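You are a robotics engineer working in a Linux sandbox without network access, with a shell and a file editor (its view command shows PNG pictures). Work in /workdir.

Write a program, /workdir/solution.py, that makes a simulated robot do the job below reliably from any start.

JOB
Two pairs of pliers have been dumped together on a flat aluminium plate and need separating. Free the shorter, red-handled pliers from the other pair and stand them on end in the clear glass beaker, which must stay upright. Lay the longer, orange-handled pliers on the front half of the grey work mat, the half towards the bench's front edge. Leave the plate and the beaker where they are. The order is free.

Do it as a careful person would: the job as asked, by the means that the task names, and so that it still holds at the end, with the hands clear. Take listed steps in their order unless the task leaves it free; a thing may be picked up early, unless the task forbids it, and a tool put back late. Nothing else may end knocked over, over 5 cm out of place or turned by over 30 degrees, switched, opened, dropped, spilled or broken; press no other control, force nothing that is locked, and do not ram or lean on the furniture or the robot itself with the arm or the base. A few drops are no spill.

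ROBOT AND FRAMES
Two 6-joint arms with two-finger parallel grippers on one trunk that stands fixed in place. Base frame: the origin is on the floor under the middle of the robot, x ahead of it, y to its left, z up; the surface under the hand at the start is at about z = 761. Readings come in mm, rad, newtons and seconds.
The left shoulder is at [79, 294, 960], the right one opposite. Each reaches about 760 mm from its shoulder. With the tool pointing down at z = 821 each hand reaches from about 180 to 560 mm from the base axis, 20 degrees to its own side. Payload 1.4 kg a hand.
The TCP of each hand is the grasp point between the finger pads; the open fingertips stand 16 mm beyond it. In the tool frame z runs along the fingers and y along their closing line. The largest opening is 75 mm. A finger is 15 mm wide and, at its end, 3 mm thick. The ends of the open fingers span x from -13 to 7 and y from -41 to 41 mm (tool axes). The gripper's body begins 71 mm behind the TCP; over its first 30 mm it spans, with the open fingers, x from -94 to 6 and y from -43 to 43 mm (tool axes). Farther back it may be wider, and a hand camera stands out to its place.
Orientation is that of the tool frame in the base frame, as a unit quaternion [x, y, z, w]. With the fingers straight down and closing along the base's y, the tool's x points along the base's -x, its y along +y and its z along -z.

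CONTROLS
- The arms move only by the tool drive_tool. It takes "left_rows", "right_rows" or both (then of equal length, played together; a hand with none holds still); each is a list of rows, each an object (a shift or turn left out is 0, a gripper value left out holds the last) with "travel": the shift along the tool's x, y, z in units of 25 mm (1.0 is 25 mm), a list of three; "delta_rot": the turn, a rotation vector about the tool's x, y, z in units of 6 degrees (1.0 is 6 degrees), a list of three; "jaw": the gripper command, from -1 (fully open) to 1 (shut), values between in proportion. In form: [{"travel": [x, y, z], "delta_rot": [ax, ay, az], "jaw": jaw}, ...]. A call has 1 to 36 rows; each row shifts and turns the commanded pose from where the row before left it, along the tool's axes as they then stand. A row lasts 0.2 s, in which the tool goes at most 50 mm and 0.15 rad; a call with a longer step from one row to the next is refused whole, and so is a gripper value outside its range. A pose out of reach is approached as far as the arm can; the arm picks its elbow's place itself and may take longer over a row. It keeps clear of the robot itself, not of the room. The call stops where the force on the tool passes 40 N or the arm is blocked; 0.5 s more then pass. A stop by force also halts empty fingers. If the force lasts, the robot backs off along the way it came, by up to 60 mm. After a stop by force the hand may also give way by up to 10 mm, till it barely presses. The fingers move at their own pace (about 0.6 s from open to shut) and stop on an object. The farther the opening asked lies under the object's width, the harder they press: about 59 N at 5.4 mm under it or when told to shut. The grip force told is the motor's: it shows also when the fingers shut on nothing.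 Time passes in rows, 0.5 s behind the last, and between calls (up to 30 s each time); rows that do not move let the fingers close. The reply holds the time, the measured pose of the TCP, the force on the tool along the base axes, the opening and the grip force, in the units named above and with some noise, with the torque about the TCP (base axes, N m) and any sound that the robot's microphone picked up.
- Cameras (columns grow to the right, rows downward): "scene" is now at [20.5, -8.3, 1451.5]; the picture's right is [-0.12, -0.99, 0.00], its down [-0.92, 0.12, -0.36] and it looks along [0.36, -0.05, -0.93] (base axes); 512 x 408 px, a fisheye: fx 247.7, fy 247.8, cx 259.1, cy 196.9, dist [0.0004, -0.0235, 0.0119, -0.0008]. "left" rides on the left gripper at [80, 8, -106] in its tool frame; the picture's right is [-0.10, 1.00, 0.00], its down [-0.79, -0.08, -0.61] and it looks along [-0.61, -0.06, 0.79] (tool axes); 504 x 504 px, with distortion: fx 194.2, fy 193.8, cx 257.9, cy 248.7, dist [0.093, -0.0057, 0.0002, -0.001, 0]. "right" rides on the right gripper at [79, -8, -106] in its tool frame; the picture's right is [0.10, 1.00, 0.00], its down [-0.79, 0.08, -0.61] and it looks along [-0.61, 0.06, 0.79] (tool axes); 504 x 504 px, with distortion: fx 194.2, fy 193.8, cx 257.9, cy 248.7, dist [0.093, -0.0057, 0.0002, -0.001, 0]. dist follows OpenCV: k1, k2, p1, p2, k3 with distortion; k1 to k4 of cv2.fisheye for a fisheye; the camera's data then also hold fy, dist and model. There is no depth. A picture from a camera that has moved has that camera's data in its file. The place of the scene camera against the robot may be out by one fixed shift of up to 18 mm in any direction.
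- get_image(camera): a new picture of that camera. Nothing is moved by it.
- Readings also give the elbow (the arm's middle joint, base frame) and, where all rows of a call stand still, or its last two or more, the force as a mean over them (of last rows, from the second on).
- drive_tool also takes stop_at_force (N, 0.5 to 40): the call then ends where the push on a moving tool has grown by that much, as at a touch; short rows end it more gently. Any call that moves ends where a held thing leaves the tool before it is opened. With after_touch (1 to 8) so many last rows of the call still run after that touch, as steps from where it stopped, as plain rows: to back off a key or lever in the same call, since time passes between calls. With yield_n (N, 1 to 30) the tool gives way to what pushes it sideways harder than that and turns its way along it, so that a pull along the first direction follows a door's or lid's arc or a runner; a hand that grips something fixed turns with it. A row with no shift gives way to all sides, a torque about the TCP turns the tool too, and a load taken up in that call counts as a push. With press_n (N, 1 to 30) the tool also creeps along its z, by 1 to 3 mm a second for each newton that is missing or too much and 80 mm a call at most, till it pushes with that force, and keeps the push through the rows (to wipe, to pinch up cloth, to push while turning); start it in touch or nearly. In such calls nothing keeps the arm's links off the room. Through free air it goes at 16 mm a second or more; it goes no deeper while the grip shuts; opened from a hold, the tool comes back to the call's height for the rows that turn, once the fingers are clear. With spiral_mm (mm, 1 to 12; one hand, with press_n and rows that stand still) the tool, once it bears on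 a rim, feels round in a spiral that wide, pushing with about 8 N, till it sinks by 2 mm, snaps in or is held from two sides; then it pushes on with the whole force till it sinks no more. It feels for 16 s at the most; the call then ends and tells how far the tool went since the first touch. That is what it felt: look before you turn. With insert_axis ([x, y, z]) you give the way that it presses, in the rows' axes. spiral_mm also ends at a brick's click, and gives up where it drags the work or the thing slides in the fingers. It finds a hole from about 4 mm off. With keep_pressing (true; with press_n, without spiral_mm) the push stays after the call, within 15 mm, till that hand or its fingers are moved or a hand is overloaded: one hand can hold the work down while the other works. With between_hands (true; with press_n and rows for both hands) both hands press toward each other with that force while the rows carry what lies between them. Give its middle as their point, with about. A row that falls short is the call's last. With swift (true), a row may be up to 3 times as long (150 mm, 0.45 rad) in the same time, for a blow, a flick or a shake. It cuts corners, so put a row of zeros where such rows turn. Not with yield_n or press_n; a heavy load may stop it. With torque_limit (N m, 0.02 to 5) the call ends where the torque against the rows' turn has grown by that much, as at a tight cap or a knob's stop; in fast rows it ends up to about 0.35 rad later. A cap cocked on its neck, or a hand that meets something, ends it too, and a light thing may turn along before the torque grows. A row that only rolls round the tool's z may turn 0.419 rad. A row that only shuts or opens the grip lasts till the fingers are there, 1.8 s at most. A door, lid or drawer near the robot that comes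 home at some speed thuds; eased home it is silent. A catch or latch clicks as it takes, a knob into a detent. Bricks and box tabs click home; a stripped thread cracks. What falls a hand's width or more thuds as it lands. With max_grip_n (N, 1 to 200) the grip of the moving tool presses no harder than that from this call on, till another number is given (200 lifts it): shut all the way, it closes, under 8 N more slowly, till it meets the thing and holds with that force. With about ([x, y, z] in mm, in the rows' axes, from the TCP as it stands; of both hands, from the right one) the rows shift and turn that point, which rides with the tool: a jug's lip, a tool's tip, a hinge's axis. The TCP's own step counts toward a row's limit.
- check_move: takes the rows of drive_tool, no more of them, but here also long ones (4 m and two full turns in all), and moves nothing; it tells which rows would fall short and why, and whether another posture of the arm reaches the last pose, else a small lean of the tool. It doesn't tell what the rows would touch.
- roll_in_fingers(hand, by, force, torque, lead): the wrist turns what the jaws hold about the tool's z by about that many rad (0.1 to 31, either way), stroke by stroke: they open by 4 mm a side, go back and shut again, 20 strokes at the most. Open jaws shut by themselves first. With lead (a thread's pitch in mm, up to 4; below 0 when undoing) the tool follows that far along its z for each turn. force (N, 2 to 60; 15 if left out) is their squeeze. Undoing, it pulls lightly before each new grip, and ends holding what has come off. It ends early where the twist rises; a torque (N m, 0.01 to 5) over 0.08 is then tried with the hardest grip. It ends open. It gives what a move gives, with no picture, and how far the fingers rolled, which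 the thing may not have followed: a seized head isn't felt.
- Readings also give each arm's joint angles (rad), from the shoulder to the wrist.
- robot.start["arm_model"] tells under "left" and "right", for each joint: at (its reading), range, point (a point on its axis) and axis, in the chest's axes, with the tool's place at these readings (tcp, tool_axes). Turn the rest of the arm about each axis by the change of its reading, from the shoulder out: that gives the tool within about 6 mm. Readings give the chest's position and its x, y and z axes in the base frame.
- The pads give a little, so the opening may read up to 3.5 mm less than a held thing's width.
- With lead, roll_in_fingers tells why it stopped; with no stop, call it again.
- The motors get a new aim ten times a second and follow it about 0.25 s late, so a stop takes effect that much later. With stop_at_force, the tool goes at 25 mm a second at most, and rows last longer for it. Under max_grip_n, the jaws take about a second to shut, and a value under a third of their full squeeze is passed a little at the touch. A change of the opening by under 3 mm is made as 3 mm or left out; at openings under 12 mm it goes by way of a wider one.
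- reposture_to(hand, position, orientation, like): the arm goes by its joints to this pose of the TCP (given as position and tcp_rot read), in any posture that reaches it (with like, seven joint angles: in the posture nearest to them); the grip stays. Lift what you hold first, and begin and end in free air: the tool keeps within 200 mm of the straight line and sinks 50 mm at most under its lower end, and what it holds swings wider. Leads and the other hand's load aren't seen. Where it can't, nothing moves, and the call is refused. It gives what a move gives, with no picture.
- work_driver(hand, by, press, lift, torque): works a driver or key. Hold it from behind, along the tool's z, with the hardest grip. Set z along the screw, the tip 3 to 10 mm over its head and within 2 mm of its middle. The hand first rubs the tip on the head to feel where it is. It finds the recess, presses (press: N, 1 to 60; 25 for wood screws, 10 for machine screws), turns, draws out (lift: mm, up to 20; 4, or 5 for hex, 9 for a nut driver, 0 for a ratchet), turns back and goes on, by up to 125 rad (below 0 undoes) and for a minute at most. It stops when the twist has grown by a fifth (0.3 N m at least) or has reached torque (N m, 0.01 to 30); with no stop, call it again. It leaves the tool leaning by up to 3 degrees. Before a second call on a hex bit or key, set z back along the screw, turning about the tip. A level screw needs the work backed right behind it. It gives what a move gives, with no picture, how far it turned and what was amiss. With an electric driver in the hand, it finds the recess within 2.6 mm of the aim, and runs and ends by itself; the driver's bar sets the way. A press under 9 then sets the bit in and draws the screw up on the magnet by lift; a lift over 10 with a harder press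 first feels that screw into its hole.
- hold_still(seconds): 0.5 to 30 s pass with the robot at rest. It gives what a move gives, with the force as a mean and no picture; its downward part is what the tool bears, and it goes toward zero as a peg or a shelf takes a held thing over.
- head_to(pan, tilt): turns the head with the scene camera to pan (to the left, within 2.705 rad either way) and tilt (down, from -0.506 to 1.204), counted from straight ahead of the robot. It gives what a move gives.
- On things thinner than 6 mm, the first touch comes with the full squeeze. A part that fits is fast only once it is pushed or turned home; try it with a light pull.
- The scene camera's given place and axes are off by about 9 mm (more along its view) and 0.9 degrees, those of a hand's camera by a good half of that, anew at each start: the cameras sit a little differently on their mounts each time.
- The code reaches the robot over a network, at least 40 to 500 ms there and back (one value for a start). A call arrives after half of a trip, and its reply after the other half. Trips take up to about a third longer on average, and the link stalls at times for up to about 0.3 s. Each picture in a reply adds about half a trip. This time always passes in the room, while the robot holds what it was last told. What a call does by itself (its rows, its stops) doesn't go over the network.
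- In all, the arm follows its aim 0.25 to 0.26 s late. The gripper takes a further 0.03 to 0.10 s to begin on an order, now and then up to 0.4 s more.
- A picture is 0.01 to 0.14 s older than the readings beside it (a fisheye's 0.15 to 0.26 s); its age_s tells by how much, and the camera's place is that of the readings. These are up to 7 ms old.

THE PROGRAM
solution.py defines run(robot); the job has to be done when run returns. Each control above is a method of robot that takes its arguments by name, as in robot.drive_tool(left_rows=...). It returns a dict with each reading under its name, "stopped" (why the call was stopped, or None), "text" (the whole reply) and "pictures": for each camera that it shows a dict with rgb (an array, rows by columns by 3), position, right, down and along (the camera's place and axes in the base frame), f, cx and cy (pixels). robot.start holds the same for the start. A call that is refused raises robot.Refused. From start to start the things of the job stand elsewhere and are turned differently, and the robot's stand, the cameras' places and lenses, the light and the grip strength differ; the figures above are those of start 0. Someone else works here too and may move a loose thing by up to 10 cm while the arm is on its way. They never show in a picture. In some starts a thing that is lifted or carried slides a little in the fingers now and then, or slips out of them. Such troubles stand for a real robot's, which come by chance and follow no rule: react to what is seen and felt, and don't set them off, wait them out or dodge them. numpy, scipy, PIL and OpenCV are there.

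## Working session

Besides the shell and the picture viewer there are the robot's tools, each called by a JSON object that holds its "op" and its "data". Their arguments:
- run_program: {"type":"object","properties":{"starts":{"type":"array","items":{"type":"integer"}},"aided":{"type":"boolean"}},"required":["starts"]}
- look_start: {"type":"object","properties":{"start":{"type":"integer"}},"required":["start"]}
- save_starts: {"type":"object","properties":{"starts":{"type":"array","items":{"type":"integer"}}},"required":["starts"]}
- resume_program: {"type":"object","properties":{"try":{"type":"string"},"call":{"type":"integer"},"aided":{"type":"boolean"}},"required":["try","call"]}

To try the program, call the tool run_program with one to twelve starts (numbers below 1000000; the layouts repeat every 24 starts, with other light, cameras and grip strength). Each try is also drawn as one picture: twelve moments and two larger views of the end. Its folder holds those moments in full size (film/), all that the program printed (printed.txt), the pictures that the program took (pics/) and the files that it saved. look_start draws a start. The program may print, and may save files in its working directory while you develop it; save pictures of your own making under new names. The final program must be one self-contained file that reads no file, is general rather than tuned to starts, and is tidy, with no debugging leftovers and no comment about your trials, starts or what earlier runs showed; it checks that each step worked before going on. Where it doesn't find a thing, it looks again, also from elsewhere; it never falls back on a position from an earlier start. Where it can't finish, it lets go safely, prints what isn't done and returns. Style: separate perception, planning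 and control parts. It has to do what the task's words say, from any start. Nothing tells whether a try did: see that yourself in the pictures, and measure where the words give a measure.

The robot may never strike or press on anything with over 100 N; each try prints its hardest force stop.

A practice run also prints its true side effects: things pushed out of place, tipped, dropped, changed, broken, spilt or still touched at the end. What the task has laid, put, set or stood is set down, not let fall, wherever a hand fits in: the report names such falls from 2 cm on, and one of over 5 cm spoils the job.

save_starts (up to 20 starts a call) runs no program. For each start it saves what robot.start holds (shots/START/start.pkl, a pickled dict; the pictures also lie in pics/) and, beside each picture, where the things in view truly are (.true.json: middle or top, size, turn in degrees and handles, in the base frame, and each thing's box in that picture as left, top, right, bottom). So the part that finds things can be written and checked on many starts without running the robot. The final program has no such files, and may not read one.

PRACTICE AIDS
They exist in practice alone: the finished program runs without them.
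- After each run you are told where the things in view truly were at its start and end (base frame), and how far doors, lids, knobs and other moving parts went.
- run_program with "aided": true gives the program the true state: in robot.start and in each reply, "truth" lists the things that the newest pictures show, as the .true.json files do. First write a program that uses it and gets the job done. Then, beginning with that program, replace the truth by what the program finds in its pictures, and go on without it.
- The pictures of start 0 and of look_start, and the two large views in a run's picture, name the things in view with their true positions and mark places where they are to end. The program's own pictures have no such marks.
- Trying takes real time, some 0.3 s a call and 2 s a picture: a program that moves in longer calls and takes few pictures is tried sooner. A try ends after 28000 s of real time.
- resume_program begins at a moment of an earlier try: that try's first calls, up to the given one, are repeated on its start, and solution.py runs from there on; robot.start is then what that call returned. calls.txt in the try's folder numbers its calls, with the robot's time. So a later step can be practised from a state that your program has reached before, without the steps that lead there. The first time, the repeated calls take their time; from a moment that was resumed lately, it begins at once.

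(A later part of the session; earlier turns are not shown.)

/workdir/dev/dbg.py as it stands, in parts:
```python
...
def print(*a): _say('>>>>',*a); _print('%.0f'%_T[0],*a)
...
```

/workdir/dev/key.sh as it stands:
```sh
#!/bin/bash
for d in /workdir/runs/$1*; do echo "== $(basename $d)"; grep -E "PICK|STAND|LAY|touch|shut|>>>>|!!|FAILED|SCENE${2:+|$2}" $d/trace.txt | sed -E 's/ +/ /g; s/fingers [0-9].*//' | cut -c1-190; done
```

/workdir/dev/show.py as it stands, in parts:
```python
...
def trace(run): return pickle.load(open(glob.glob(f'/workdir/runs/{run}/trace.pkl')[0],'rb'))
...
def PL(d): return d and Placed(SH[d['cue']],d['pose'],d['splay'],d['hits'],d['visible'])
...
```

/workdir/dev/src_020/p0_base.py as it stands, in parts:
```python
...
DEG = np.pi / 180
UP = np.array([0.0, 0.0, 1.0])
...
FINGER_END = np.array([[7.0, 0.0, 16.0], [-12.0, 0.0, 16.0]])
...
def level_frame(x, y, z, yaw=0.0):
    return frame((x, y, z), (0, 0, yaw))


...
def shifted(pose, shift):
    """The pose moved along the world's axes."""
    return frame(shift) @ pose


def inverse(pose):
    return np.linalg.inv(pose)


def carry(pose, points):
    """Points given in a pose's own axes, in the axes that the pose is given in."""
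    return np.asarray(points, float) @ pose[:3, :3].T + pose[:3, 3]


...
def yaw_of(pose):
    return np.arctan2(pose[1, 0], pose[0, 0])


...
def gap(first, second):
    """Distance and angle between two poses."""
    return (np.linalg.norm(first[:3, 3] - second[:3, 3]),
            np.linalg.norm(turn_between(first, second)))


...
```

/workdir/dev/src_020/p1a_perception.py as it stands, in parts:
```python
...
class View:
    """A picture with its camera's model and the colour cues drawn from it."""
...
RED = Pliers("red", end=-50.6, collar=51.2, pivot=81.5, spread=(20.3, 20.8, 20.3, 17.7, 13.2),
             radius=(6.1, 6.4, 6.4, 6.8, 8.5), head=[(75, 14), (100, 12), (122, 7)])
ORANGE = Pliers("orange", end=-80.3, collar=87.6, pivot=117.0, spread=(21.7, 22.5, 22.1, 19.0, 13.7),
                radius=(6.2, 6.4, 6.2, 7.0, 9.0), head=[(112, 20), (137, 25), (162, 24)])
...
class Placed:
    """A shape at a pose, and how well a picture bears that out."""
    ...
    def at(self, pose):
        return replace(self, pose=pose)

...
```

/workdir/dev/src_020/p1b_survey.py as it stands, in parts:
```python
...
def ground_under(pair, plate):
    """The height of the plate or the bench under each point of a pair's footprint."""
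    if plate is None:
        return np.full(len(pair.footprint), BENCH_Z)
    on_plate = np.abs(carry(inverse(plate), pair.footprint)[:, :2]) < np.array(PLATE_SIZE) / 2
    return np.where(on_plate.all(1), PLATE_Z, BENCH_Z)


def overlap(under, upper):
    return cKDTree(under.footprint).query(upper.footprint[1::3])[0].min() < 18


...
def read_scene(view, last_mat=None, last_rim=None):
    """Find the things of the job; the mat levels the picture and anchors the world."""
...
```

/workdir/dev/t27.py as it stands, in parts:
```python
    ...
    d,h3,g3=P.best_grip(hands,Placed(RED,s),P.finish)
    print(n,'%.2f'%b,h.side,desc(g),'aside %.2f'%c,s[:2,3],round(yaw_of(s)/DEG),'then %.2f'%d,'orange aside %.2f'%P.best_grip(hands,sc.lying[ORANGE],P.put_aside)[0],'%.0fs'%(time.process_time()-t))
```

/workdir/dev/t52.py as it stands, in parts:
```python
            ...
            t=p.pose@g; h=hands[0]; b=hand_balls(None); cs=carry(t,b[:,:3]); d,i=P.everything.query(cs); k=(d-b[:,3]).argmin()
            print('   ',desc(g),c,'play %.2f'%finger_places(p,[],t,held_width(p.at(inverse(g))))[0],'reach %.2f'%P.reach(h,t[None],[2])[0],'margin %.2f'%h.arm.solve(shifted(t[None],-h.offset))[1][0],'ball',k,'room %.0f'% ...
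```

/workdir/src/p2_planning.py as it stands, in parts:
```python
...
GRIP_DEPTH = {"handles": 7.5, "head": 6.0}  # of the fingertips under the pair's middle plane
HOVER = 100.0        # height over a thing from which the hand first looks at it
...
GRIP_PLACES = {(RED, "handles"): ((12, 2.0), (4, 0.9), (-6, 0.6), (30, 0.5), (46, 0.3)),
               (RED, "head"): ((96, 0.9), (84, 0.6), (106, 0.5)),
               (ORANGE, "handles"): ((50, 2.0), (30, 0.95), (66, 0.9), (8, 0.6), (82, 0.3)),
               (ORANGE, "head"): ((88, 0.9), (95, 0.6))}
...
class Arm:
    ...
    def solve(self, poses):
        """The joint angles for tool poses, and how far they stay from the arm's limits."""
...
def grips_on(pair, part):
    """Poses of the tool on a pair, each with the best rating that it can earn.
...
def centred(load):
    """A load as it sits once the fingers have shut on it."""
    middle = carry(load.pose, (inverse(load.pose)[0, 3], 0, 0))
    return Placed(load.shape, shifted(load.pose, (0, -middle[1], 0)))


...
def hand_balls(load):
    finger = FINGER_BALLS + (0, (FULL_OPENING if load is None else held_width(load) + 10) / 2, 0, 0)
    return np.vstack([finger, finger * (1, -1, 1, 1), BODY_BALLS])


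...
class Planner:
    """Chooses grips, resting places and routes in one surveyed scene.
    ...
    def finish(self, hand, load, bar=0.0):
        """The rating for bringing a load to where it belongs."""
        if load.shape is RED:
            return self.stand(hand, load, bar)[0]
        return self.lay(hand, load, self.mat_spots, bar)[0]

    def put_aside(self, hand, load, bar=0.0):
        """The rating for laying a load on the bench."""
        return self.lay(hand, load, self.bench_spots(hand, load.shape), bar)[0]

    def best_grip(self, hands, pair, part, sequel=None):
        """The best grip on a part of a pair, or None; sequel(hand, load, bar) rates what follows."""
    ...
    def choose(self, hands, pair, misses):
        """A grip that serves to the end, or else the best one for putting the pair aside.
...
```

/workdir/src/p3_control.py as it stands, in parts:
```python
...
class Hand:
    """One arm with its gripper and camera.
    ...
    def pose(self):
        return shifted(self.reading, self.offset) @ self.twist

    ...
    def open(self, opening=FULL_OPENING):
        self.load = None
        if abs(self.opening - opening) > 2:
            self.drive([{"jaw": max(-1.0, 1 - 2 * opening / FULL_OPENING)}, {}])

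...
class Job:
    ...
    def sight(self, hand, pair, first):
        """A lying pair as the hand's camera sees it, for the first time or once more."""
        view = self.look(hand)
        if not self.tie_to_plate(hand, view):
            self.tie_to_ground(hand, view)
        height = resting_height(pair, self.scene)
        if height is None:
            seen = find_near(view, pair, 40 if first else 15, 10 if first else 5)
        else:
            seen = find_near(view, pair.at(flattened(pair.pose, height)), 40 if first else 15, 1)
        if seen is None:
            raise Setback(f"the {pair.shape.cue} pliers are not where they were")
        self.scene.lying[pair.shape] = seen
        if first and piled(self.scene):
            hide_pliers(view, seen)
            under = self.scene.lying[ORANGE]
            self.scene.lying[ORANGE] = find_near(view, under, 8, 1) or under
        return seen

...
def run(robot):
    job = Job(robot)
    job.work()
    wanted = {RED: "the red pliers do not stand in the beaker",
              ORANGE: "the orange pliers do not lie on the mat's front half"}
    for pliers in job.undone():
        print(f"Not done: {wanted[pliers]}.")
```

View /workdir/dev/a.png

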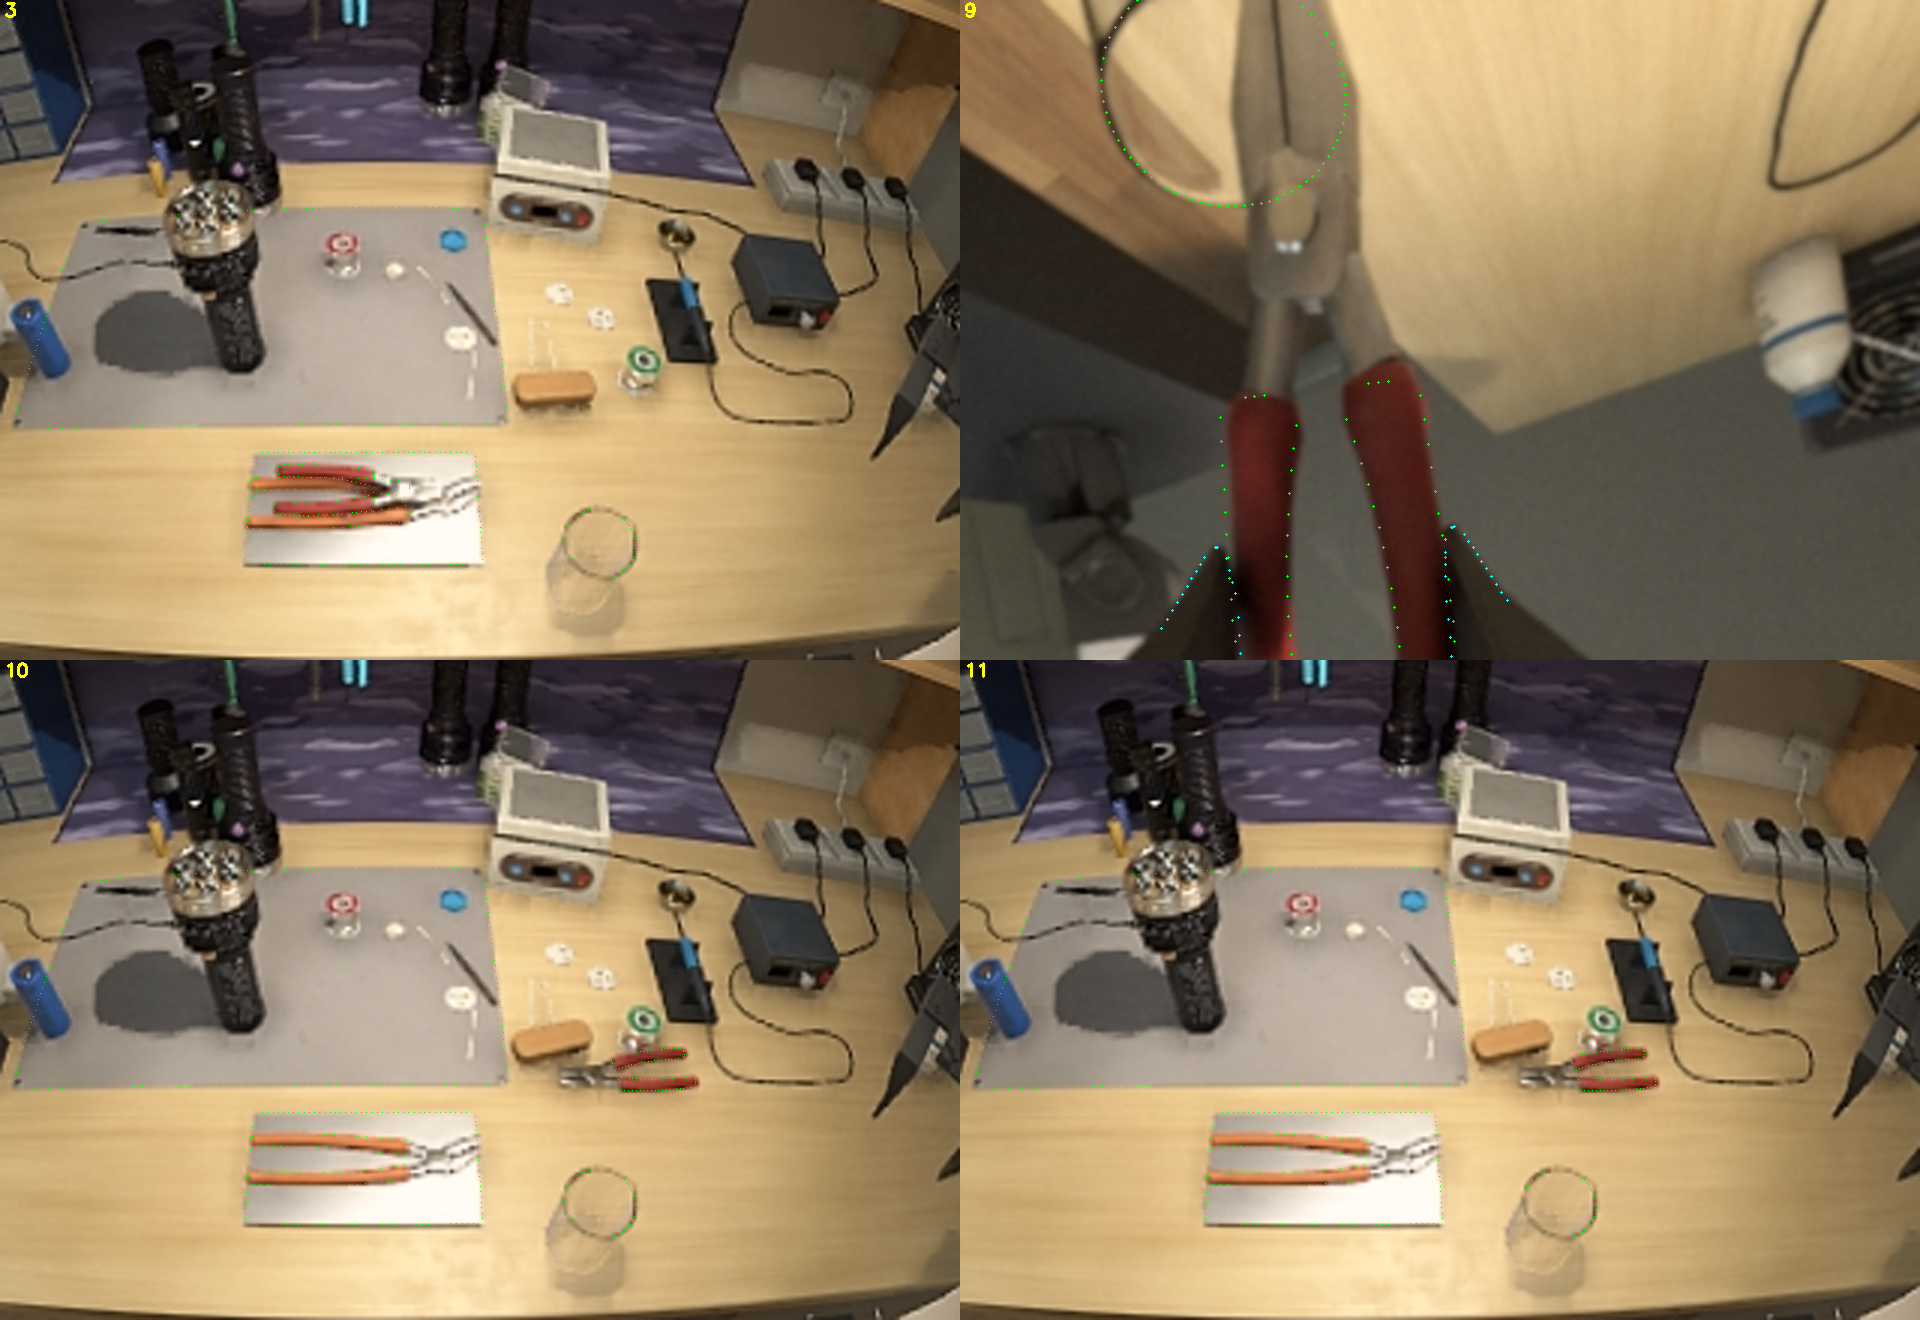

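```bash
cd /workdir/dev && cat t46.py; cat > fake.py <<'EOF'
from show import *
from types import SimpleNamespace as NS
def setup(run,n=None):
    T=trace(run); L=T['log']; E=[e for e in L if e['kind']=='scene']; e=E[0] if n is None else [e for e in E if e['n']==n][0]
    sc=read_scene(View(e['pic'])); hands=[Hand(NS(start=T['start']),s) for s in('left','right')]
    offs=[x['offset'] for x in L if x['kind']=='tie']
    for h in hands: h.offset=offs[0]
    return sc,hands
def gstr(r): return r and ('%.2f'%r.rating,r.hand.side,r.part,round(carry(r.pose,FINGER_END)[:,0].mean()),int(np.sign(r.pose[0,0])),round(np.degrees(np.arcsin(r.pose[2,0]))),float(round(r.pose[1,3],1)),round(r.opening))
EOF
cat > t57.py <<'EOF'
from fake import *
sc,hands=setup('022_start44',10); P=Planner(sc); pair=sc.lying[RED]
print(hands[0].arm.low,hands[0].arm.high)
GRIP_PLACES[RED,'handles']+=((-25,.4),(-40,.3))
for part in GRIP_DEPTH:
  for grip,c in grips_on(pair,part):
    tool=pair.pose@grip; load=pair.at(inverse(grip))
    h=hands[1]; j,m=h.arm.solve(shifted(np.array([tool,shifted(tool,HOVER*UP)]),-h.offset))
    if m.min()<0: continue
    room=P.room(h,j,hand_balls(None),P.everything)
    print(part,round(carry(grip,FINGER_END)[:,0].mean()),int(np.sign(grip[0,0])),round(np.degrees(np.arcsin(grip[2,0]))),'margin %.2f'%m.min(),'room',room,'aside %.2f'%P.put_aside(h,centred(load)),'finish %.2f'%P.finish(h,centred(load)))
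EOF
python t57.py
```

```text
# random piles
from t26 import *
from scipy.optimize import linprog
def rest(o,x,y,yaw,splay):
    r=Placed(RED,level_frame(x,y,0,yaw),splay); loc=RED.splayed(RED.rods,splay); a=r.points(RED.rods)[:,None]; b=o.points(ORANGE.rods)
    ap=np.linalg.norm((a-b)[...,:2],axis=-1); h=np.maximum(np.where(ap<13.5,b[:,2]+np.sqrt(np.maximum(13.5**2-ap**2,0)),0).max(1),776)
    s=linprog([1,0,45],A_ub=-np.c_[np.ones(len(loc)),loc[:,1],loc[:,0]],b_ub=-h,bounds=[(None,None)]*3)
    return s.fun,r.at(level_frame(x,y,s.x[0],yaw)@frame(turn=(np.arctan(s.x[1]),-np.arctan(s.x[2]),0)))
def piles(o,n,seed):
    rng=np.random.default_rng(seed)
    for k in range(n):
        p=np.r_[o.pose[:2,3]+rng.normal(0,[16,12]),yaw_of(o.pose)+rng.normal(0,12*DEG),rng.choice([0,0,0,4,12])*DEG]; e,r=rest(o,*p)
        for i in range(rng.choice([0,25])):
            q=p+rng.normal(0,[2,1,.03,0]); e2,r2=rest(o,*q)
            if e2<e-0.4: p,e,r=q,e2,r2
        yield r
if __name__=='__main__':
  res=[]
  for n,sc,hands in scenes(0):
    if n not in (0,11,4,7): continue
    o=sc.lying[ORANGE]=Placed(ORANGE,flattened(sc.lying[ORANGE].pose,776)); P=Planner(sc); red=sc.lying[RED]
    for z,roll in ((790,8),(785,6.5)):
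        r=sc.lying[RED]=red.at(flattened(red.pose,z)@frame(turn=(roll*DEG,-2.5*DEG,0))); g=P.choose(hands,r,[]); print(n,'%.2f'%g.rating,desc(g.pose),g.opening)
    for r in piles(o,20,n):
        r=sc.lying[RED]=r.at(shifted(r.pose,-2*UP)); g=P.choose(hands[:1],r,[])
        res.append((g.rating if g else 0,(g.part=="head") if g else 9,bool(g and P.finish(g.hand,centred(r.at(inverse(g.pose))))>.05)))
        if not g or g.rating<.2: print('  poor',res[-1],(inverse(o.pose)@r.pose)[:3,3],ypr(inverse(o.pose)@r.pose),r.splay/DEG)
  res=np.array(res); print(np.percentile(res[:,0],[5,10,25,50,75]).round(2).tolist(),np.unique(res[:,1],return_counts=True),res[:,2].mean())
[-2.6 -1.5  0.  -1.5  0.  -2.1] [3.  2.1 3.1 1.5 3.1 2.1]
handles 12 1 25 margin 0.16 room [-9.3 -9.3] aside 0.00 finish 1.02
handles 12 1 30 margin 0.10 room [-9. -9.] aside 0.00 finish 1.03
handles 12 1 20 margin 0.21 room [-8.7 -8.7] aside 0.00 finish 1.01
handles 12 1 12 margin 0.29 room [-3.4 -8.4] aside 0.00 finish -0.13
handles 12 1 0 margin 0.37 room [-11.5  -7.3] aside 0.00 finish -0.50
handles 12 1 -10 margin 0.40 room [-26.4  -5. ] aside 0.10 finish -1.37
handles 12 -1 25 margin 0.44 room [-18.1  18.6] aside 0.09 finish -4.25
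handles 12 -1 30 margin 0.44 room [-13.   18.9] aside 0.10 finish -4.35
handles 12 -1 20 margin 0.44 room [-16.4  18.4] aside 0.11 finish -4.09
handles 12 -1 12 margin 0.44 room [-4.5 18.1] aside 0.00 finish -3.74
handles 12 -1 0 margin 0.40 room [-6.7  6.3] aside 0.00 finish -3.00
handles 12 -1 -10 margin 0.34 room [-27.4  -4.1] aside 0.00 finish -2.20
handles 4 1 25 margin 0.14 room [-9.5 -7.7] aside 0.00 finish 1.04
handles 4 1 30 margin 0.07 room [-7.1 -6.7] aside 0.00 finish 1.04
handles 4 1 20 margin 0.19 room [-9.8 -9.8] aside 0.00 finish 1.02
handles 4 1 12 margin 0.27 room [-7.1 -7.3] aside 0.00 finish -0.06
handles 4 1 0 margin 0.36 room [-7.2 -7.5] aside 0.00 finish -0.50
handles 4 1 -10 margin 0.40 room [-18.9  -4.2] aside 0.10 finish -1.37
handles 4 -1 25 margin 0.45 room [-16.1  11.6] aside 0.11 finish -3.25
handles 4 -1 30 margin 0.44 room [-14.2  11.9] aside 0.10 finish -3.35
handles 4 -1 20 margin 0.44 room [-12.1  11.5] aside 0.10 finish -3.09
handles 4 -1 12 margin 0.44 room [-4.6 11.4] aside 0.00 finish -2.74
handles 4 -1 0 margin 0.40 room [-6.  -0.9] aside 0.00 finish -2.00
handles 4 -1 -10 margin 0.34 room [-33.5  -6.7] aside 0.00 finish -1.20
handles -6 1 25 margin 0.11 room [-8.5 -6.8] aside 0.00 finish 1.03
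handles -6 1 30 margin 0.03 room [-4. -6.] aside 0.00 finish 1.03
handles -6 1 20 margin 0.17 room [-7.6 -7.2] aside 0.00 finish 1.02
handles -6 1 12 margin 0.25 room [-8.4 -8.4] aside 0.00 finish 0.05
handles -6 1 0 margin 0.35 room [-4.1 -7.9] aside 0.00 finish -0.50
handles -6 1 -10 margin 0.39 room [-14.7  -4.1] aside 0.00 finish -1.37
handles -6 -1 25 margin 0.45 room [-16.    4.5] aside 0.10 finish -2.68
handles -6 -1 30 margin 0.45 room [-11.2   4.6] aside 0.11 finish -3.12
handles -6 -1 20 margin 0.45 room [-10.5   4.5] aside 0.06 finish -2.25
handles -6 -1 12 margin 0.44 room [-6.5  2.3] aside 0.00 finish -1.55
handles -6 -1 0 margin 0.40 room [-12.6  -7.6] aside 0.00 finish -0.75
handles -6 -1 -10 margin 0.33 room [-28.6  -7.3] aside 0.00 finish 0.05
handles 30 1 25 margin 0.21 room [-7.  -8.1] aside 0.00 finish -1.01
handles 30 1 30 margin 0.15 room [-9.7 -9.6] aside 0.00 finish -0.97
handles 30 1 20 margin 0.25 room [-7.1 -5.4] aside 0.00 finish -1.05
handles 30 1 12 margin 0.31 room [-10.9  -7.4] aside 0.00 finish -1.10
handles 30 1 0 margin 0.38 room [-22.2  -7.6] aside 0.00 finish -1.12
handles 30 1 -10 margin 0.40 room [-26.2  -7.7] aside 0.10 finish -1.37
handles 30 -1 25 margin 0.41 room [-16.9  35.7] aside 0.11 finish -6.50
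handles 30 -1 30 margin 0.40 room [-15.9  36. ] aside 0.10 finish -6.60
handles 30 -1 20 margin 0.42 room [-12.   35.3] aside 0.10 finish -6.34
handles 30 -1 12 margin 0.42 room [-9.1 33.8] aside 0.10 finish -5.99
handles 30 -1 0 margin 0.41 room [ 4.9 23.5] aside 0.00 finish -5.25
handles 30 -1 -10 margin 0.36 room [-8.  12.1] aside 0.00 finish -4.45
handles 46 1 25 margin 0.24 room [-9.5 -9.5] aside 0.00 finish -3.01
handles 46 1 30 margin 0.20 room [-9.2 -9.2] aside 0.00 finish -2.97
handles 46 1 20 margin 0.28 room [-7.9 -7.9] aside 0.00 finish -3.05
handles 46 1 12 margin 0.34 room [-15.5  -9.3] aside 0.00 finish -3.10
handles 46 1 0 margin 0.39 room [-31.1  -5.7] aside 0.10 finish -3.12
handles 46 1 -10 margin 0.40 room [-10.1   2.4] aside 0.10 finish -3.11
handles 46 -1 25 margin 0.38 room [-17.5  40. ] aside 0.10 finish -8.50
handles 46 -1 30 margin 0.37 room [-13.3  39.8] aside 0.10 finish -8.60
handles 46 -1 20 margin 0.40 room [-11.8  40. ] aside 0.11 finish -8.34
handles 46 -1 12 margin 0.41 room [-6. 40.] aside 0.12 finish -7.99
handles 46 -1 0 margin 0.41 room [-6.2 34. ] aside 0.00 finish -7.25
handles 46 -1 -10 margin 0.37 room [ 2.5 27.8] aside 0.00 finish -6.45
handles -25 1 25 margin 0.04 room [-5.8 -3. ] aside 0.00 finish 1.03
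handles -25 1 20 margin 0.12 room [-9.5 -5.4] aside 0.00 finish 1.02
handles -25 1 12 margin 0.22 room [-4.1 -8.3] aside 0.00 finish 0.29
handles -25 1 0 margin 0.33 room [-8.3 -7.3] aside 0.00 finish -0.50
handles -25 1 -10 margin 0.38 room [-7.3 -7.3] aside 0.00 finish -1.37
handles -25 -1 25 margin 0.46 room [-9.4 -5.3] aside 0.00 finish -2.68
handles -25 -1 30 margin 0.46 room [-9.1 -4.4] aside 0.05 finish -3.12
handles -25 -1 20 margin 0.45 room [-6.4 -7.3] aside 0.00 finish -2.25
handles -25 -1 12 margin 0.44 room [-4.4 -8. ] aside 0.00 finish -1.55
handles -25 -1 0 margin 0.39 room [-33.2  -8.3] aside 0.00 finish -0.50
handles -25 -1 -10 margin 0.31 room [-17.3  -8.2] aside 0.00 finish 0.37
handles -40 1 20 margin 0.07 room [-1.9  3. ] aside 0.00 finish 1.02
handles -40 1 12 margin 0.18 room [-1.9  2.7] aside 0.00 finish 0.50
handles -40 1 0 margin 0.32 room [-6.3 -0.9] aside 0.00 finish -0.50
handles -40 1 -10 margin 0.37 room [-6.3 -6.5] aside 0.00 finish -1.37
handles -40 -1 25 margin 0.46 room [ -6.3 -11.1] aside 0.00 finish -2.68
handles -40 -1 30 margin 0.47 room [-5.7 -9.8] aside 0.00 finish -3.12
handles -40 -1 20 margin 0.46 room [-9.9 -9.9] aside 0.00 finish -2.25
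handles -40 -1 12 margin 0.44 room [-9.9 -7.7] aside 0.00 finish -1.55
handles -40 -1 0 margin 0.39 room [-28.9  -6.6] aside 0.00 finish -0.50
handles -40 -1 -10 margin 0.29 room [-8.  -5.5] aside 0.00 finish 0.37
head 96 1 22 margin 0.35 room [-38.6 -10.5] aside 0.00 finish -9.27
head 96 1 27 margin 0.33 room [-31.2 -10.3] aside 0.00 finish -9.24
head 96 1 17 margin 0.37 room [-37.   -7.3] aside 0.00 finish -9.31
head 96 1 9 margin 0.39 room [-22.8  -4.9] aside 0.10 finish -9.34
head 96 1 -3 margin 0.39 room [-4.6  7.2] aside 0.10 finish -9.34
head 96 1 -13 margin 0.36 room [-6.  25.8] aside 0.11 finish -9.32
head 96 -1 28 margin 0.26 room [-36.6  -4.7] aside 0.11 finish -14.80
head 96 -1 33 margin 0.22 room [-21.5 -12.1] aside 0.12 finish -14.88
head 96 -1 23 margin 0.29 room [-25.8   5.1] aside 0.11 finish -14.66
head 96 -1 15 margin 0.34 room [-7.6 18.7] aside 0.10 finish -14.35
head 96 -1 3 margin 0.38 room [-4.6 31.4] aside 0.11 finish -13.65
head 96 -1 -7 margin 0.38 room [-6.  24.9] aside 0.08 finish -12.91
head 84 1 22 margin 0.33 room [-28.2  -8.3] aside 0.00 finish -7.77
head 84 1 27 margin 0.30 room [-22.7  -6.6] aside 0.00 finish -7.74
head 84 1 17 margin 0.35 room [-38.1  -8.4] aside 0.00 finish -7.81
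head 84 1 9 margin 0.38 room [-35.   -6.2] aside 0.00 finish -7.84
head 84 1 -3 margin 0.39 room [-5.1 -4.3] aside 0.10 finish -7.84
head 84 1 -13 margin 0.37 room [-6.  15.4] aside 0.11 finish -7.82
head 84 -1 28 margin 0.29 room [-30.8   5.7] aside 0.11 finish -13.30
head 84 -1 33 margin 0.25 room [-33.2  -0.4] aside 0.12 finish -13.38
head 84 -1 23 margin 0.32 room [-16.5  14.4] aside 0.11 finish -13.16
head 84 -1 15 margin 0.35 room [-8.  29.6] aside 0.10 finish -12.85
head 84 -1 3 margin 0.39 room [-5.  35.3] aside 0.10 finish -12.15
head 84 -1 -7 margin 0.38 room [-6.3 23.7] aside 0.00 finish -11.41
head 106 1 22 margin 0.37 room [-38.5  -4.9] aside 0.00 finish -10.52
head 106 1 27 margin 0.35 room [-36.7  -8.4] aside 0.00 finish -10.49
head 106 1 17 margin 0.38 room [-36.7  -3.6] aside 0.00 finish -10.56
head 106 1 9 margin 0.39 room [-11.8   3.2] aside 0.10 finish -10.59
head 106 1 -3 margin 0.39 room [-5.2 17. ] aside 0.11 finish -10.59
head 106 1 -13 margin 0.36 room [-6.5 27.2] aside 0.12 finish -10.57
head 106 -1 28 margin 0.23 room [-30.4 -10. ] aside 0.11 finish -16.05
head 106 -1 33 margin 0.19 room [-12.7 -15.9] aside 0.12 finish -16.13
head 106 -1 23 margin 0.27 room [-34.   -1.8] aside 0.11 finish -15.91
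head 106 -1 15 margin 0.32 room [-7.5  9.9] aside 0.10 finish -15.60
head 106 -1 3 margin 0.37 room [-5.  27.5] aside 0.11 finish -14.90
head 106 -1 -7 margin 0.38 room [-6.3 26.8] aside 0.10 finish -14.16
```

```bash
cd /workdir && cat > dev/slips.py <<'EOF'
import glob,re
n=0;out=[]
for f in sorted(glob.glob('/workdir/runs/0[12]*/trace.txt')):
    r=f.split('/')[-2]
    if r[:3] in('012','017','018'): continue
    t0=None; ph=''
    for l in open(f):
        m=re.match(r'\s*([\d.]+)\s+(.*)',l)
        if not m: continue
        t,s=float(m[1]),m[2]
        if s.startswith('shut'): t0=t; ph='lift'; n+=1
        if s.startswith(('STAND','LAY')): ph=s[:3]
        if s.startswith(('sweep','move')) and ph!='lift': ph+='.'
        if 'slipped out' in s: out.append((r,round(t-t0,1),ph,s.split()[3]))
print(n,'shuts',len(out),'slips')
print(sorted(o[1] for o in out))
for o in out:
    if o[2]!='lift': print(o)
EOF
python dev/slips.py; cat dev/exp_piles.py; grep -E "shut|!!|SCENE|LAY|STAND" runs/022_start39/trace.txt | sed -E 's/ +/ /g; s/fingers [0-9].*//; s/plate.*stands//; s/; the commanded pose is now the measured one//' | cut -c1-150
```

```text
176 shuts 37 slips
[2.2, 2.3, 2.4, 2.5, 2.7, 2.9, 2.9, 3.0, 3.1, 3.3, 3.7, 3.8, 3.8, 3.9, 4.1, 4.2, 4.2, 4.2, 4.3, 4.3, 4.3, 4.3, 4.3, 4.4, 4.4, 4.5, 4.6, 4.7, 5.0, 6.7, 6.9, 7.6, 11.0, 15.4, 19.8, 69.1, 84.2]
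('011_start4', 7.6, 'LAY', 'red')
('011_start4', 69.1, 'STA.....', 'red')
('011_start7', 84.2, 'LAY', 'red')
('019_start13', 15.4, 'LAY..', 'orange')
('020_start15', 11.0, 'STA', 'red')
('020_start23', 6.9, 'STA', 'red')
('021_start24', 6.7, 'LAY', 'red')
('022_start44', 19.8, 'STA..', 'red')

# ---- experiment: drop the red pair back on the pile a few times ----
Job.ATTEMPTS=20; _drops=[0]; _pick=Job.pick
def _pick2(job,pair):
    _pick(job,pair); h=job.holder
    if pair.shape is RED and _drops[0]<3:
        rng=np.random.default_rng(int(abs(job.robot.start['left_position'][0])*10)+_drops[0]); _drops[0]+=1
        o=job.scene.lying[ORANGE].pose
        goal=level_frame(*(o[:2,3]+rng.uniform(-1,1,2)*[22,15]),825,yaw_of(o)+rng.uniform(-14,14)*DEG)@frame(turn=(rng.uniform(-10,10)*DEG,0,0))
        h.move(shifted(goal,50*UP)@inverse(h.load.pose),8); h.move(goal@inverse(h.load.pose),5); h.open(); h.move(shifted(h.pose,70*UP),10); h.trail=[]
        raise Setback('induced')
Job.pick=_pick2
 7.4 #3 SCENE  False {'orange': [379, 62, 776, -90, 0, 76], 'red': [387, 63, 788, -91, 1, 94]}
 35.5 shut 53.6 
 39.9 !! drive_tool stopped in row 6 (left hand): the held thing left the tool | []
 45.7 #8 SCENE  False {'orange': [385, 63, 776, -91, 0, 70], 'red': [381, 71, 788, -96, -1, 94]}
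 67.8 shut 54.4 
 70.2 !! drive_tool stopped in row 6 (left hand): the held thing left the tool | []
 76.4 #13 SCENE  False {'orange': [384, 62, 776, -91, 0, 71], 'red': [384, 70, 788, -99, 0, 94]}
102.4 shut 54.0 
106.5 !! drive_tool stopped in row 6 (left hand): the held thing left the tool | []
112.1 #18 SCENE  False {'orange': [384, 62, 776, -90, 0, 70], 'red': [391, 84, 788, -106, 0, 94]}
133.1 shut 53.6 
137.4 !! drive_tool stopped in row 6 (left hand): the held thing left the tool | []
142.9 #23 SCENE  False {'orange': [386, 62, 776, -92, 0, 81], 'red': [386, 95, 788, -116, 0, 94]}
164.2 shut 53.6 
168.2 STAND 0.58 -90 dip 12
216.1 #34 SCENE  True {'orange': [387, 61, 776, -93, 0, 94]}
247.9 shut 55.6 
251.7 LAY 0.59 (array([521.3, 205.3, 775.7]), array([-92., -0., 15.]))
276.3 #44 SCENE  True {'orange': [528, 241, 769, -91, 0, 89]}
```

```bash
cd /workdir/dev && cat > t58.py <<'EOF'
# displacements of things between consecutive sightings with no grip in between
from show import *
for f in sorted(glob.glob('/workdir/runs/0[012]*/trace.pkl')):
    name=f.split('/')[-2]
    if int(name[:3])<11: continue
    txt=open(f.replace('.pkl','.txt')).read()
    if 'not where' not in txt: continue
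    L=pickle.load(open(f,'rb'))['log']; last=None; held=False; low=False
    for e in L:
        if e['kind']=='look' and e['tool'][2,3]<812: low=True
        if e['kind']=='scene' and e['scene']:
            cur={p['cue']:PL(p) for p in e['scene']['lying']}
            if last and not low:
                for k in cur:
                    if k in last and gap(cur[k].pose,last[k].pose)[0]>6:
                        d=inverse(last[k].pose)@cur[k].pose; print(name,e['n'],k,'d',(cur[k].pose-last[k].pose)[:2,3],'yaw %.0f splay %.0f'%(yaw_of(d)/DEG,cur[k].splay/DEG),list(cur))
                if e['scene']['rim'] is not None and rim is not None and gap(rim,e['scene']['rim'])[0]>8: print(name,e['n'],'rim',(e['scene']['rim']-rim)[:2,3])
            last,low,rim=cur,False,e['scene']['rim']
EOF
python t58.py; ls t4[7-9].py t5[0-3].py; head -30 t53.py
```

```text
011_start7 21 red d [-42.9  31.5] yaw -17 splay 12 ['orange', 'red']
011_start9 17 orange d [-13.4   1.2] yaw 4 splay 13 ['orange']
013_start1 17 orange d [-16.5   0.7] yaw 5 splay 12 ['orange']
017_start11 39 red d [54.2 30.2] yaw -57 splay 10 ['orange', 'red']
018_start11 28 red d [37.  30.4] yaw -33 splay 1 ['orange', 'red']
018_start17 52 red d [  1.1 -14.9] yaw -10 splay 1 ['orange', 'red']
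018_start17 58 red d [-7.  40.3] yaw 12 splay 0 ['orange', 'red']
019_start6 17 orange d [-15.3   0.7] yaw 6 splay 13 ['orange']
020_start0 18 orange d [-16.5  11.5] yaw -4 splay 7 ['orange']
020_start23 23 orange d [-13.9   1.1] yaw 4 splay 12 ['orange']
021_start28 17 orange d [-22.1  10.1] yaw -1 splay 9 ['orange']
021_start29 17 orange d [-17.4   0.9] yaw 7 splay 12 ['orange']
021_start34 17 orange d [-18.9   5.6] yaw 2 splay 10 ['orange']
022_start36 17 orange d [-16.4   2.6] yaw 5 splay 11 ['orange']
022_start37 19 orange d [-14.9   7.7] yaw -2 splay 9 ['orange']
t47.py
t48.py
t49.py
t50.py
t51.py
t52.py
t53.py
from t26 import *
import load
G=Planner.best_grip.__globals__
base=G['grips_on']
def yawed(pair,part):
    for g,c in base(pair,part):
        yield g,c
        if part=='head':
            for d in (-30,30):
                x=carry(g,FINGER_END)[:,0].mean(); yield frame((x,0,0),(0,0,d*DEG))@frame((-x,0,0))@g,min(c,.5)
res=[]
for n,sc,hands in scenes(0):
    del sc.lying[RED]; sc.red_stands=True; o=sc.lying[ORANGE]; P=Planner(sc); rng=np.random.default_rng(n); out=[]
    for k in range(10):
        a=rng.uniform(0,7); d=rng.uniform(15,100)*np.array([np.cos(a),np.sin(a)]); dy=rng.uniform(-45,45)
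        p=sc.lying[ORANGE]=Placed(ORANGE,level_frame(*(o.pose[:2,3]+d),776,yaw_of(o.pose)+dy*DEG),13*DEG)
        if P.everything.query(p.footprint)[0].min()<8: continue
        r=[]
        for pl,gr in ((((88,.9),(95,.6)),base),(((88,.9),(95,.6),(103,.5)),base),(((88,.9),(95,.6),(103,.5)),yawed)):
            GRIP_PLACES[ORANGE,'head']=pl; G['grips_on']=gr; g=P.squeeze(hands,p); r.append(g.rating if g else 0)
        res.append(r)
res=np.array(res); print(len(res),(res<.03).mean(0).round(2).tolist(),(res<.15).mean(0).round(2).tolist())
```

```bash
cd /workdir/dev && cat t26.py | head -30; nproc; cat > t59.py <<'EOF'
# coverage: a pair lying anywhere on the front of the bench
from fake import *
import multiprocessing as mp, time
def one(run):
    sc,hands=setup(run); res=[]; rng=np.random.default_rng(int(run.split('start')[1])); orange=sc.lying[ORANGE]
    for shape in (RED,ORANGE):
        k=0
        while k<(24 if shape is RED else 12):
            if shape is RED: x,y=rng.uniform([200,-450],[sc.plate[0,3]+200,400]); sc.lying={ORANGE:orange}; sc.red_stands=False
            else: x,y=sc.plate[:2,3]+rng.uniform([-100,-120],[260,330]); sc.lying={}; sc.red_stands=True
            p=Placed(shape,level_frame(x,y,769,rng.uniform(-np.pi,np.pi))); P=Planner(sc)
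            if P.everything.query(p.footprint)[0].min()<7 or (shape is RED and overlap(orange,p)): continue
            k+=1; p.pose[2,3]=ground_under(p,sc.plate).max()+8; sc.lying[shape]=p; t=time.time()
            g=P.choose(hands,p,[]); fin=bool(g and P.finish(g.hand,centred(p.at(inverse(g.pose))))>.05)
            res.append((run,shape.cue,x,y,yaw_of(p.pose)/DEG,g.rating if g else 0,fin,g and g.hand.side,time.time()-t,sc.plate[0,3]))
    return res
if __name__=='__main__':
    runs=['022_start%d'%s for s in (36,37,38,39,41,43,44,47)]
    with mp.Pool(4) as p: R=sum(p.map(one,runs),[])
    pickle.dump(R,open('cover.pkl','wb'))
    for c in('red','orange'):
        r=[x for x in R if x[1]==c]; a=np.array([x[5] for x in r]); print(c,len(r),'none %.2f weak(<.2) %.2f direct %.2f time %.1f max %.1f'%((a==0).mean(),(a<.2).mean(),np.mean([x[6] for x in r]),np.mean([x[8] for x in r]),max(x[8] for x in r)))
        if len(sys.argv)>1:
            for x in r:
                if x[5]==0: print('   ',x[0][-2:],'%.0f %.0f yaw %.0f'%x[2:5],'plate x %.0f'%x[9])
EOF
time OMP_NUM_THREADS=1 python t59.py v
```

```text
# planner top views on the recorded scenes
from show import *
import types,time,sys,os
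def scenes(fresh):
    if not fresh and os.path.exists('scenes2.pkl'): raw=pickle.load(open('scenes2.pkl','rb'))
    else:
        raw={}
        for name,lg in logs('006_*'):
            sc=read_scene(View(parked(lg))); st={k:lg['start'][k] for k in('arm_model','chest position','chest axes')}
            raw[num(name)]=(dict(vars(sc),lying={k.cue:(p.pose,p.splay) for k,p in sc.lying.items()}),st)
        pickle.dump(raw,open('scenes2.pkl','wb'))
    for n,(d,st) in sorted(raw.items()):
        sc=Scene(**dict(d,lying={SH[k]:Placed(SH[k],*p) for k,p in d['lying'].items()})); off=sc.plate[:3,3]-plate_c(n); off[2]=0
        yield n,sc,[types.SimpleNamespace(arm=Arm(st,s),offset=off,side=s,load=None) for s in('left','right')]
def desc(g): return (round(carry(g,FINGER_END)[:,0].mean()),int(np.sign(g[0,0])),round(np.degrees(np.arcsin(g[2,0]))),'y%.1f'%g[1,3])
if __name__=='__main__':
    ims=[]
    for n,sc,hands in scenes(len(sys.argv)>1):
        del sc.lying[RED]; sc.red_stands=True; P=Planner(sc); t=time.process_time()
        b,h,g=P.best_grip(hands,sc.lying[ORANGE],P.finish); spot=P.lay(h,Placed(ORANGE,inverse(g)),P.mat_spots)[1]
        rel=inverse(sc.mat)@spot
        print(n,plate_c(n)[:2],'%.2f'%b,'best spot %.2f'%P.mat_spots[1].max(),h.side,desc(g),carry(rel,(41,0,0))[:2]+[610,215.6],round(yaw_of(rel)/DEG),'roll',ypr(rel)[2].round(),'%.1fs'%(time.process_time()-t))
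        im=np.full((230,500,3),255,np.uint8); px=lambda p:[(int(190-q[1]*.95+20),int(35-q[0]*.95)) for q in carry(inverse(sc.mat),p)]
        for p in px(carry(sc.mat,MAT.points)): cv2.circle(im,p,1,(0,0,0),-1)
        for q,p in sorted(zip(sc.clutter[:,2],px(sc.clutter)),reverse=True): cv2.circle(im,p,2,(0,0,255) if q<770 else (190,190,190),-1)
        cv2.line(im,(0,35),(500,35),(0,200,0))
        for p in px(Placed(ORANGE,spot).footprint): cv2.circle(im,p,2,(255,120,0),-1)
        for p,r in zip(px(carry(spot@g,hand_balls(None)[:,:3])),hand_balls(None)[:,3]): cv2.circle(im,p,int(r),(200,0,200),1)
        cv2.putText(im,'%d %.2f'%(n,b),(4,16),0,.6,(0,0,0),2); ims.append(im)
    sheet(ims,3)
2
red 192 none 0.08 weak(<.2) 0.34 direct 0.48 time 1.5 max 4.8
    36 595 129 yaw 144 plate x 424
    36 422 -296 yaw -28 plate x 424
    37 557 143 yaw 135 plate x 396
    38 450 291 yaw 7 plate x 342
    38 251 -222 yaw -143 plate x 342
    39 257 -255 yaw 159 plate x 376
    39 466 -252 yaw 84 plate x 376
    39 413 -187 yaw 69 plate x 376
    41 497 272 yaw -54 plate x 359
    41 402 -200 yaw 67 plate x 359
    43 201 -187 yaw 163 plate x 312
    43 313 -211 yaw 178 plate x 312
    43 492 367 yaw 55 plate x 312
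    43 409 -111 yaw 103 plate x 312
    44 582 99 yaw 8 plate x 388
    44 233 -261 yaw 165 plate x 388
orange 96 none 0.08 weak(<.2) 0.12 direct 0.92 time 2.2 max 6.3
    36 576 121 yaw -24 plate x 424
    36 486 232 yaw -47 plate x 424
    36 612 71 yaw 59 plate x 424
    37 530 203 yaw 86 plate x 396
    41 498 317 yaw -87 plate x 359
    41 459 205 yaw -4 plate x 359
    44 505 185 yaw -60 plate x 388
    44 525 238 yaw -167 plate x 388
real	2m43.384s
user	5m11.071s
sys	0m0.741s
```

```bash
cd /workdir/dev && cat > t60.py <<'EOF'
# why no grip: variants of the planner on hard places
from fake import *
import multiprocessing as mp, time
G=Planner.best_grip.__globals__
def anygrip(P,hands,p,clear,narrow,extra,hover=HOVER):
    best=-99
    for part in GRIP_DEPTH:
        old=GRIP_PLACES[p.shape,part]
        if extra and part=='handles': GRIP_PLACES[p.shape,part]=old+(((-22,1),(-36,1)) if p.shape is RED else ((-15,1),))
        gs=[g for g,c in grips_on(p,part)]; GRIP_PLACES[p.shape,part]=old
        tools=p.pose@np.array(gs)
        for h in hands:
            balls=hand_balls(p.at(inverse(gs[0])) if narrow else None)
            j,m=h.arm.solve(shifted(tools,-h.offset)); j2,m2=h.arm.solve(shifted(tools,hover*UP-h.offset))
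            r=np.minimum(P.room(h,j,balls,P.everything),P.room(h,j2,balls,P.everything)); r[np.minimum(m,m2)<.01]=-99
            best=max(best,r.max())
    return best
def one(run):
    sc,hands=setup(run); res=[]; rng=np.random.default_rng(int(run.split('start')[1])); orange=sc.lying[ORANGE]
    for shape in (RED,ORANGE):
        k=0; sc.red_stands=shape is ORANGE; P=Planner(sc)
        while k<40:
            if shape is RED: x,y=rng.uniform([200,-450],[sc.plate[0,3]+200,400])
            else: x,y=sc.plate[:2,3]+rng.uniform([-100,-120],[260,330])
            p=Placed(shape,level_frame(x,y,769,rng.uniform(-np.pi,np.pi)))
            if not 4<P.everything.query(p.footprint)[0].min()<12 or (shape is RED and overlap(orange,p)): continue
            k+=1
            res.append((shape is RED,anygrip(P,hands,p,2,0,0),anygrip(P,hands,p,2,0,1),anygrip(P,hands,p,2,1,0),anygrip(P,hands,p,2,1,1),anygrip(P,hands,p,2,1,1,50)))
    return res
if __name__=='__main__':
    runs=['022_start%d'%s for s in (36,37,38,39,41,43,44,47)]
    with mp.Pool(2) as p: R=np.array(sum(p.map(one,runs),[]))
    for c in(1,0):
        r=R[R[:,0]==c,1:]
        for th in (2.7,-2,-6): print('red' if c else 'orange','clear',th,'none: base, extra, narrow, both, both+low hover',(r<th).mean(0).round(2).tolist())
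EOF
time OMP_NUM_THREADS=1 python t60.py
```

```text
red clear 2.7 none: base, extra, narrow, both, both+low hover [0.32, 0.27, 0.3, 0.26, 0.25]
red clear -2 none: base, extra, narrow, both, both+low hover [0.24, 0.2, 0.24, 0.21, 0.2]
red clear -6 none: base, extra, narrow, both, both+low hover [0.19, 0.17, 0.19, 0.16, 0.15]
orange clear 2.7 none: base, extra, narrow, both, both+low hover [0.51, 0.48, 0.51, 0.48, 0.45]
orange clear -2 none: base, extra, narrow, both, both+low hover [0.5, 0.45, 0.5, 0.45, 0.43]
orange clear -6 none: base, extra, narrow, both, both+low hover [0.48, 0.43, 0.48, 0.43, 0.4]
real	1m29.450s
user	2m46.808s
sys	0m0.557s
```

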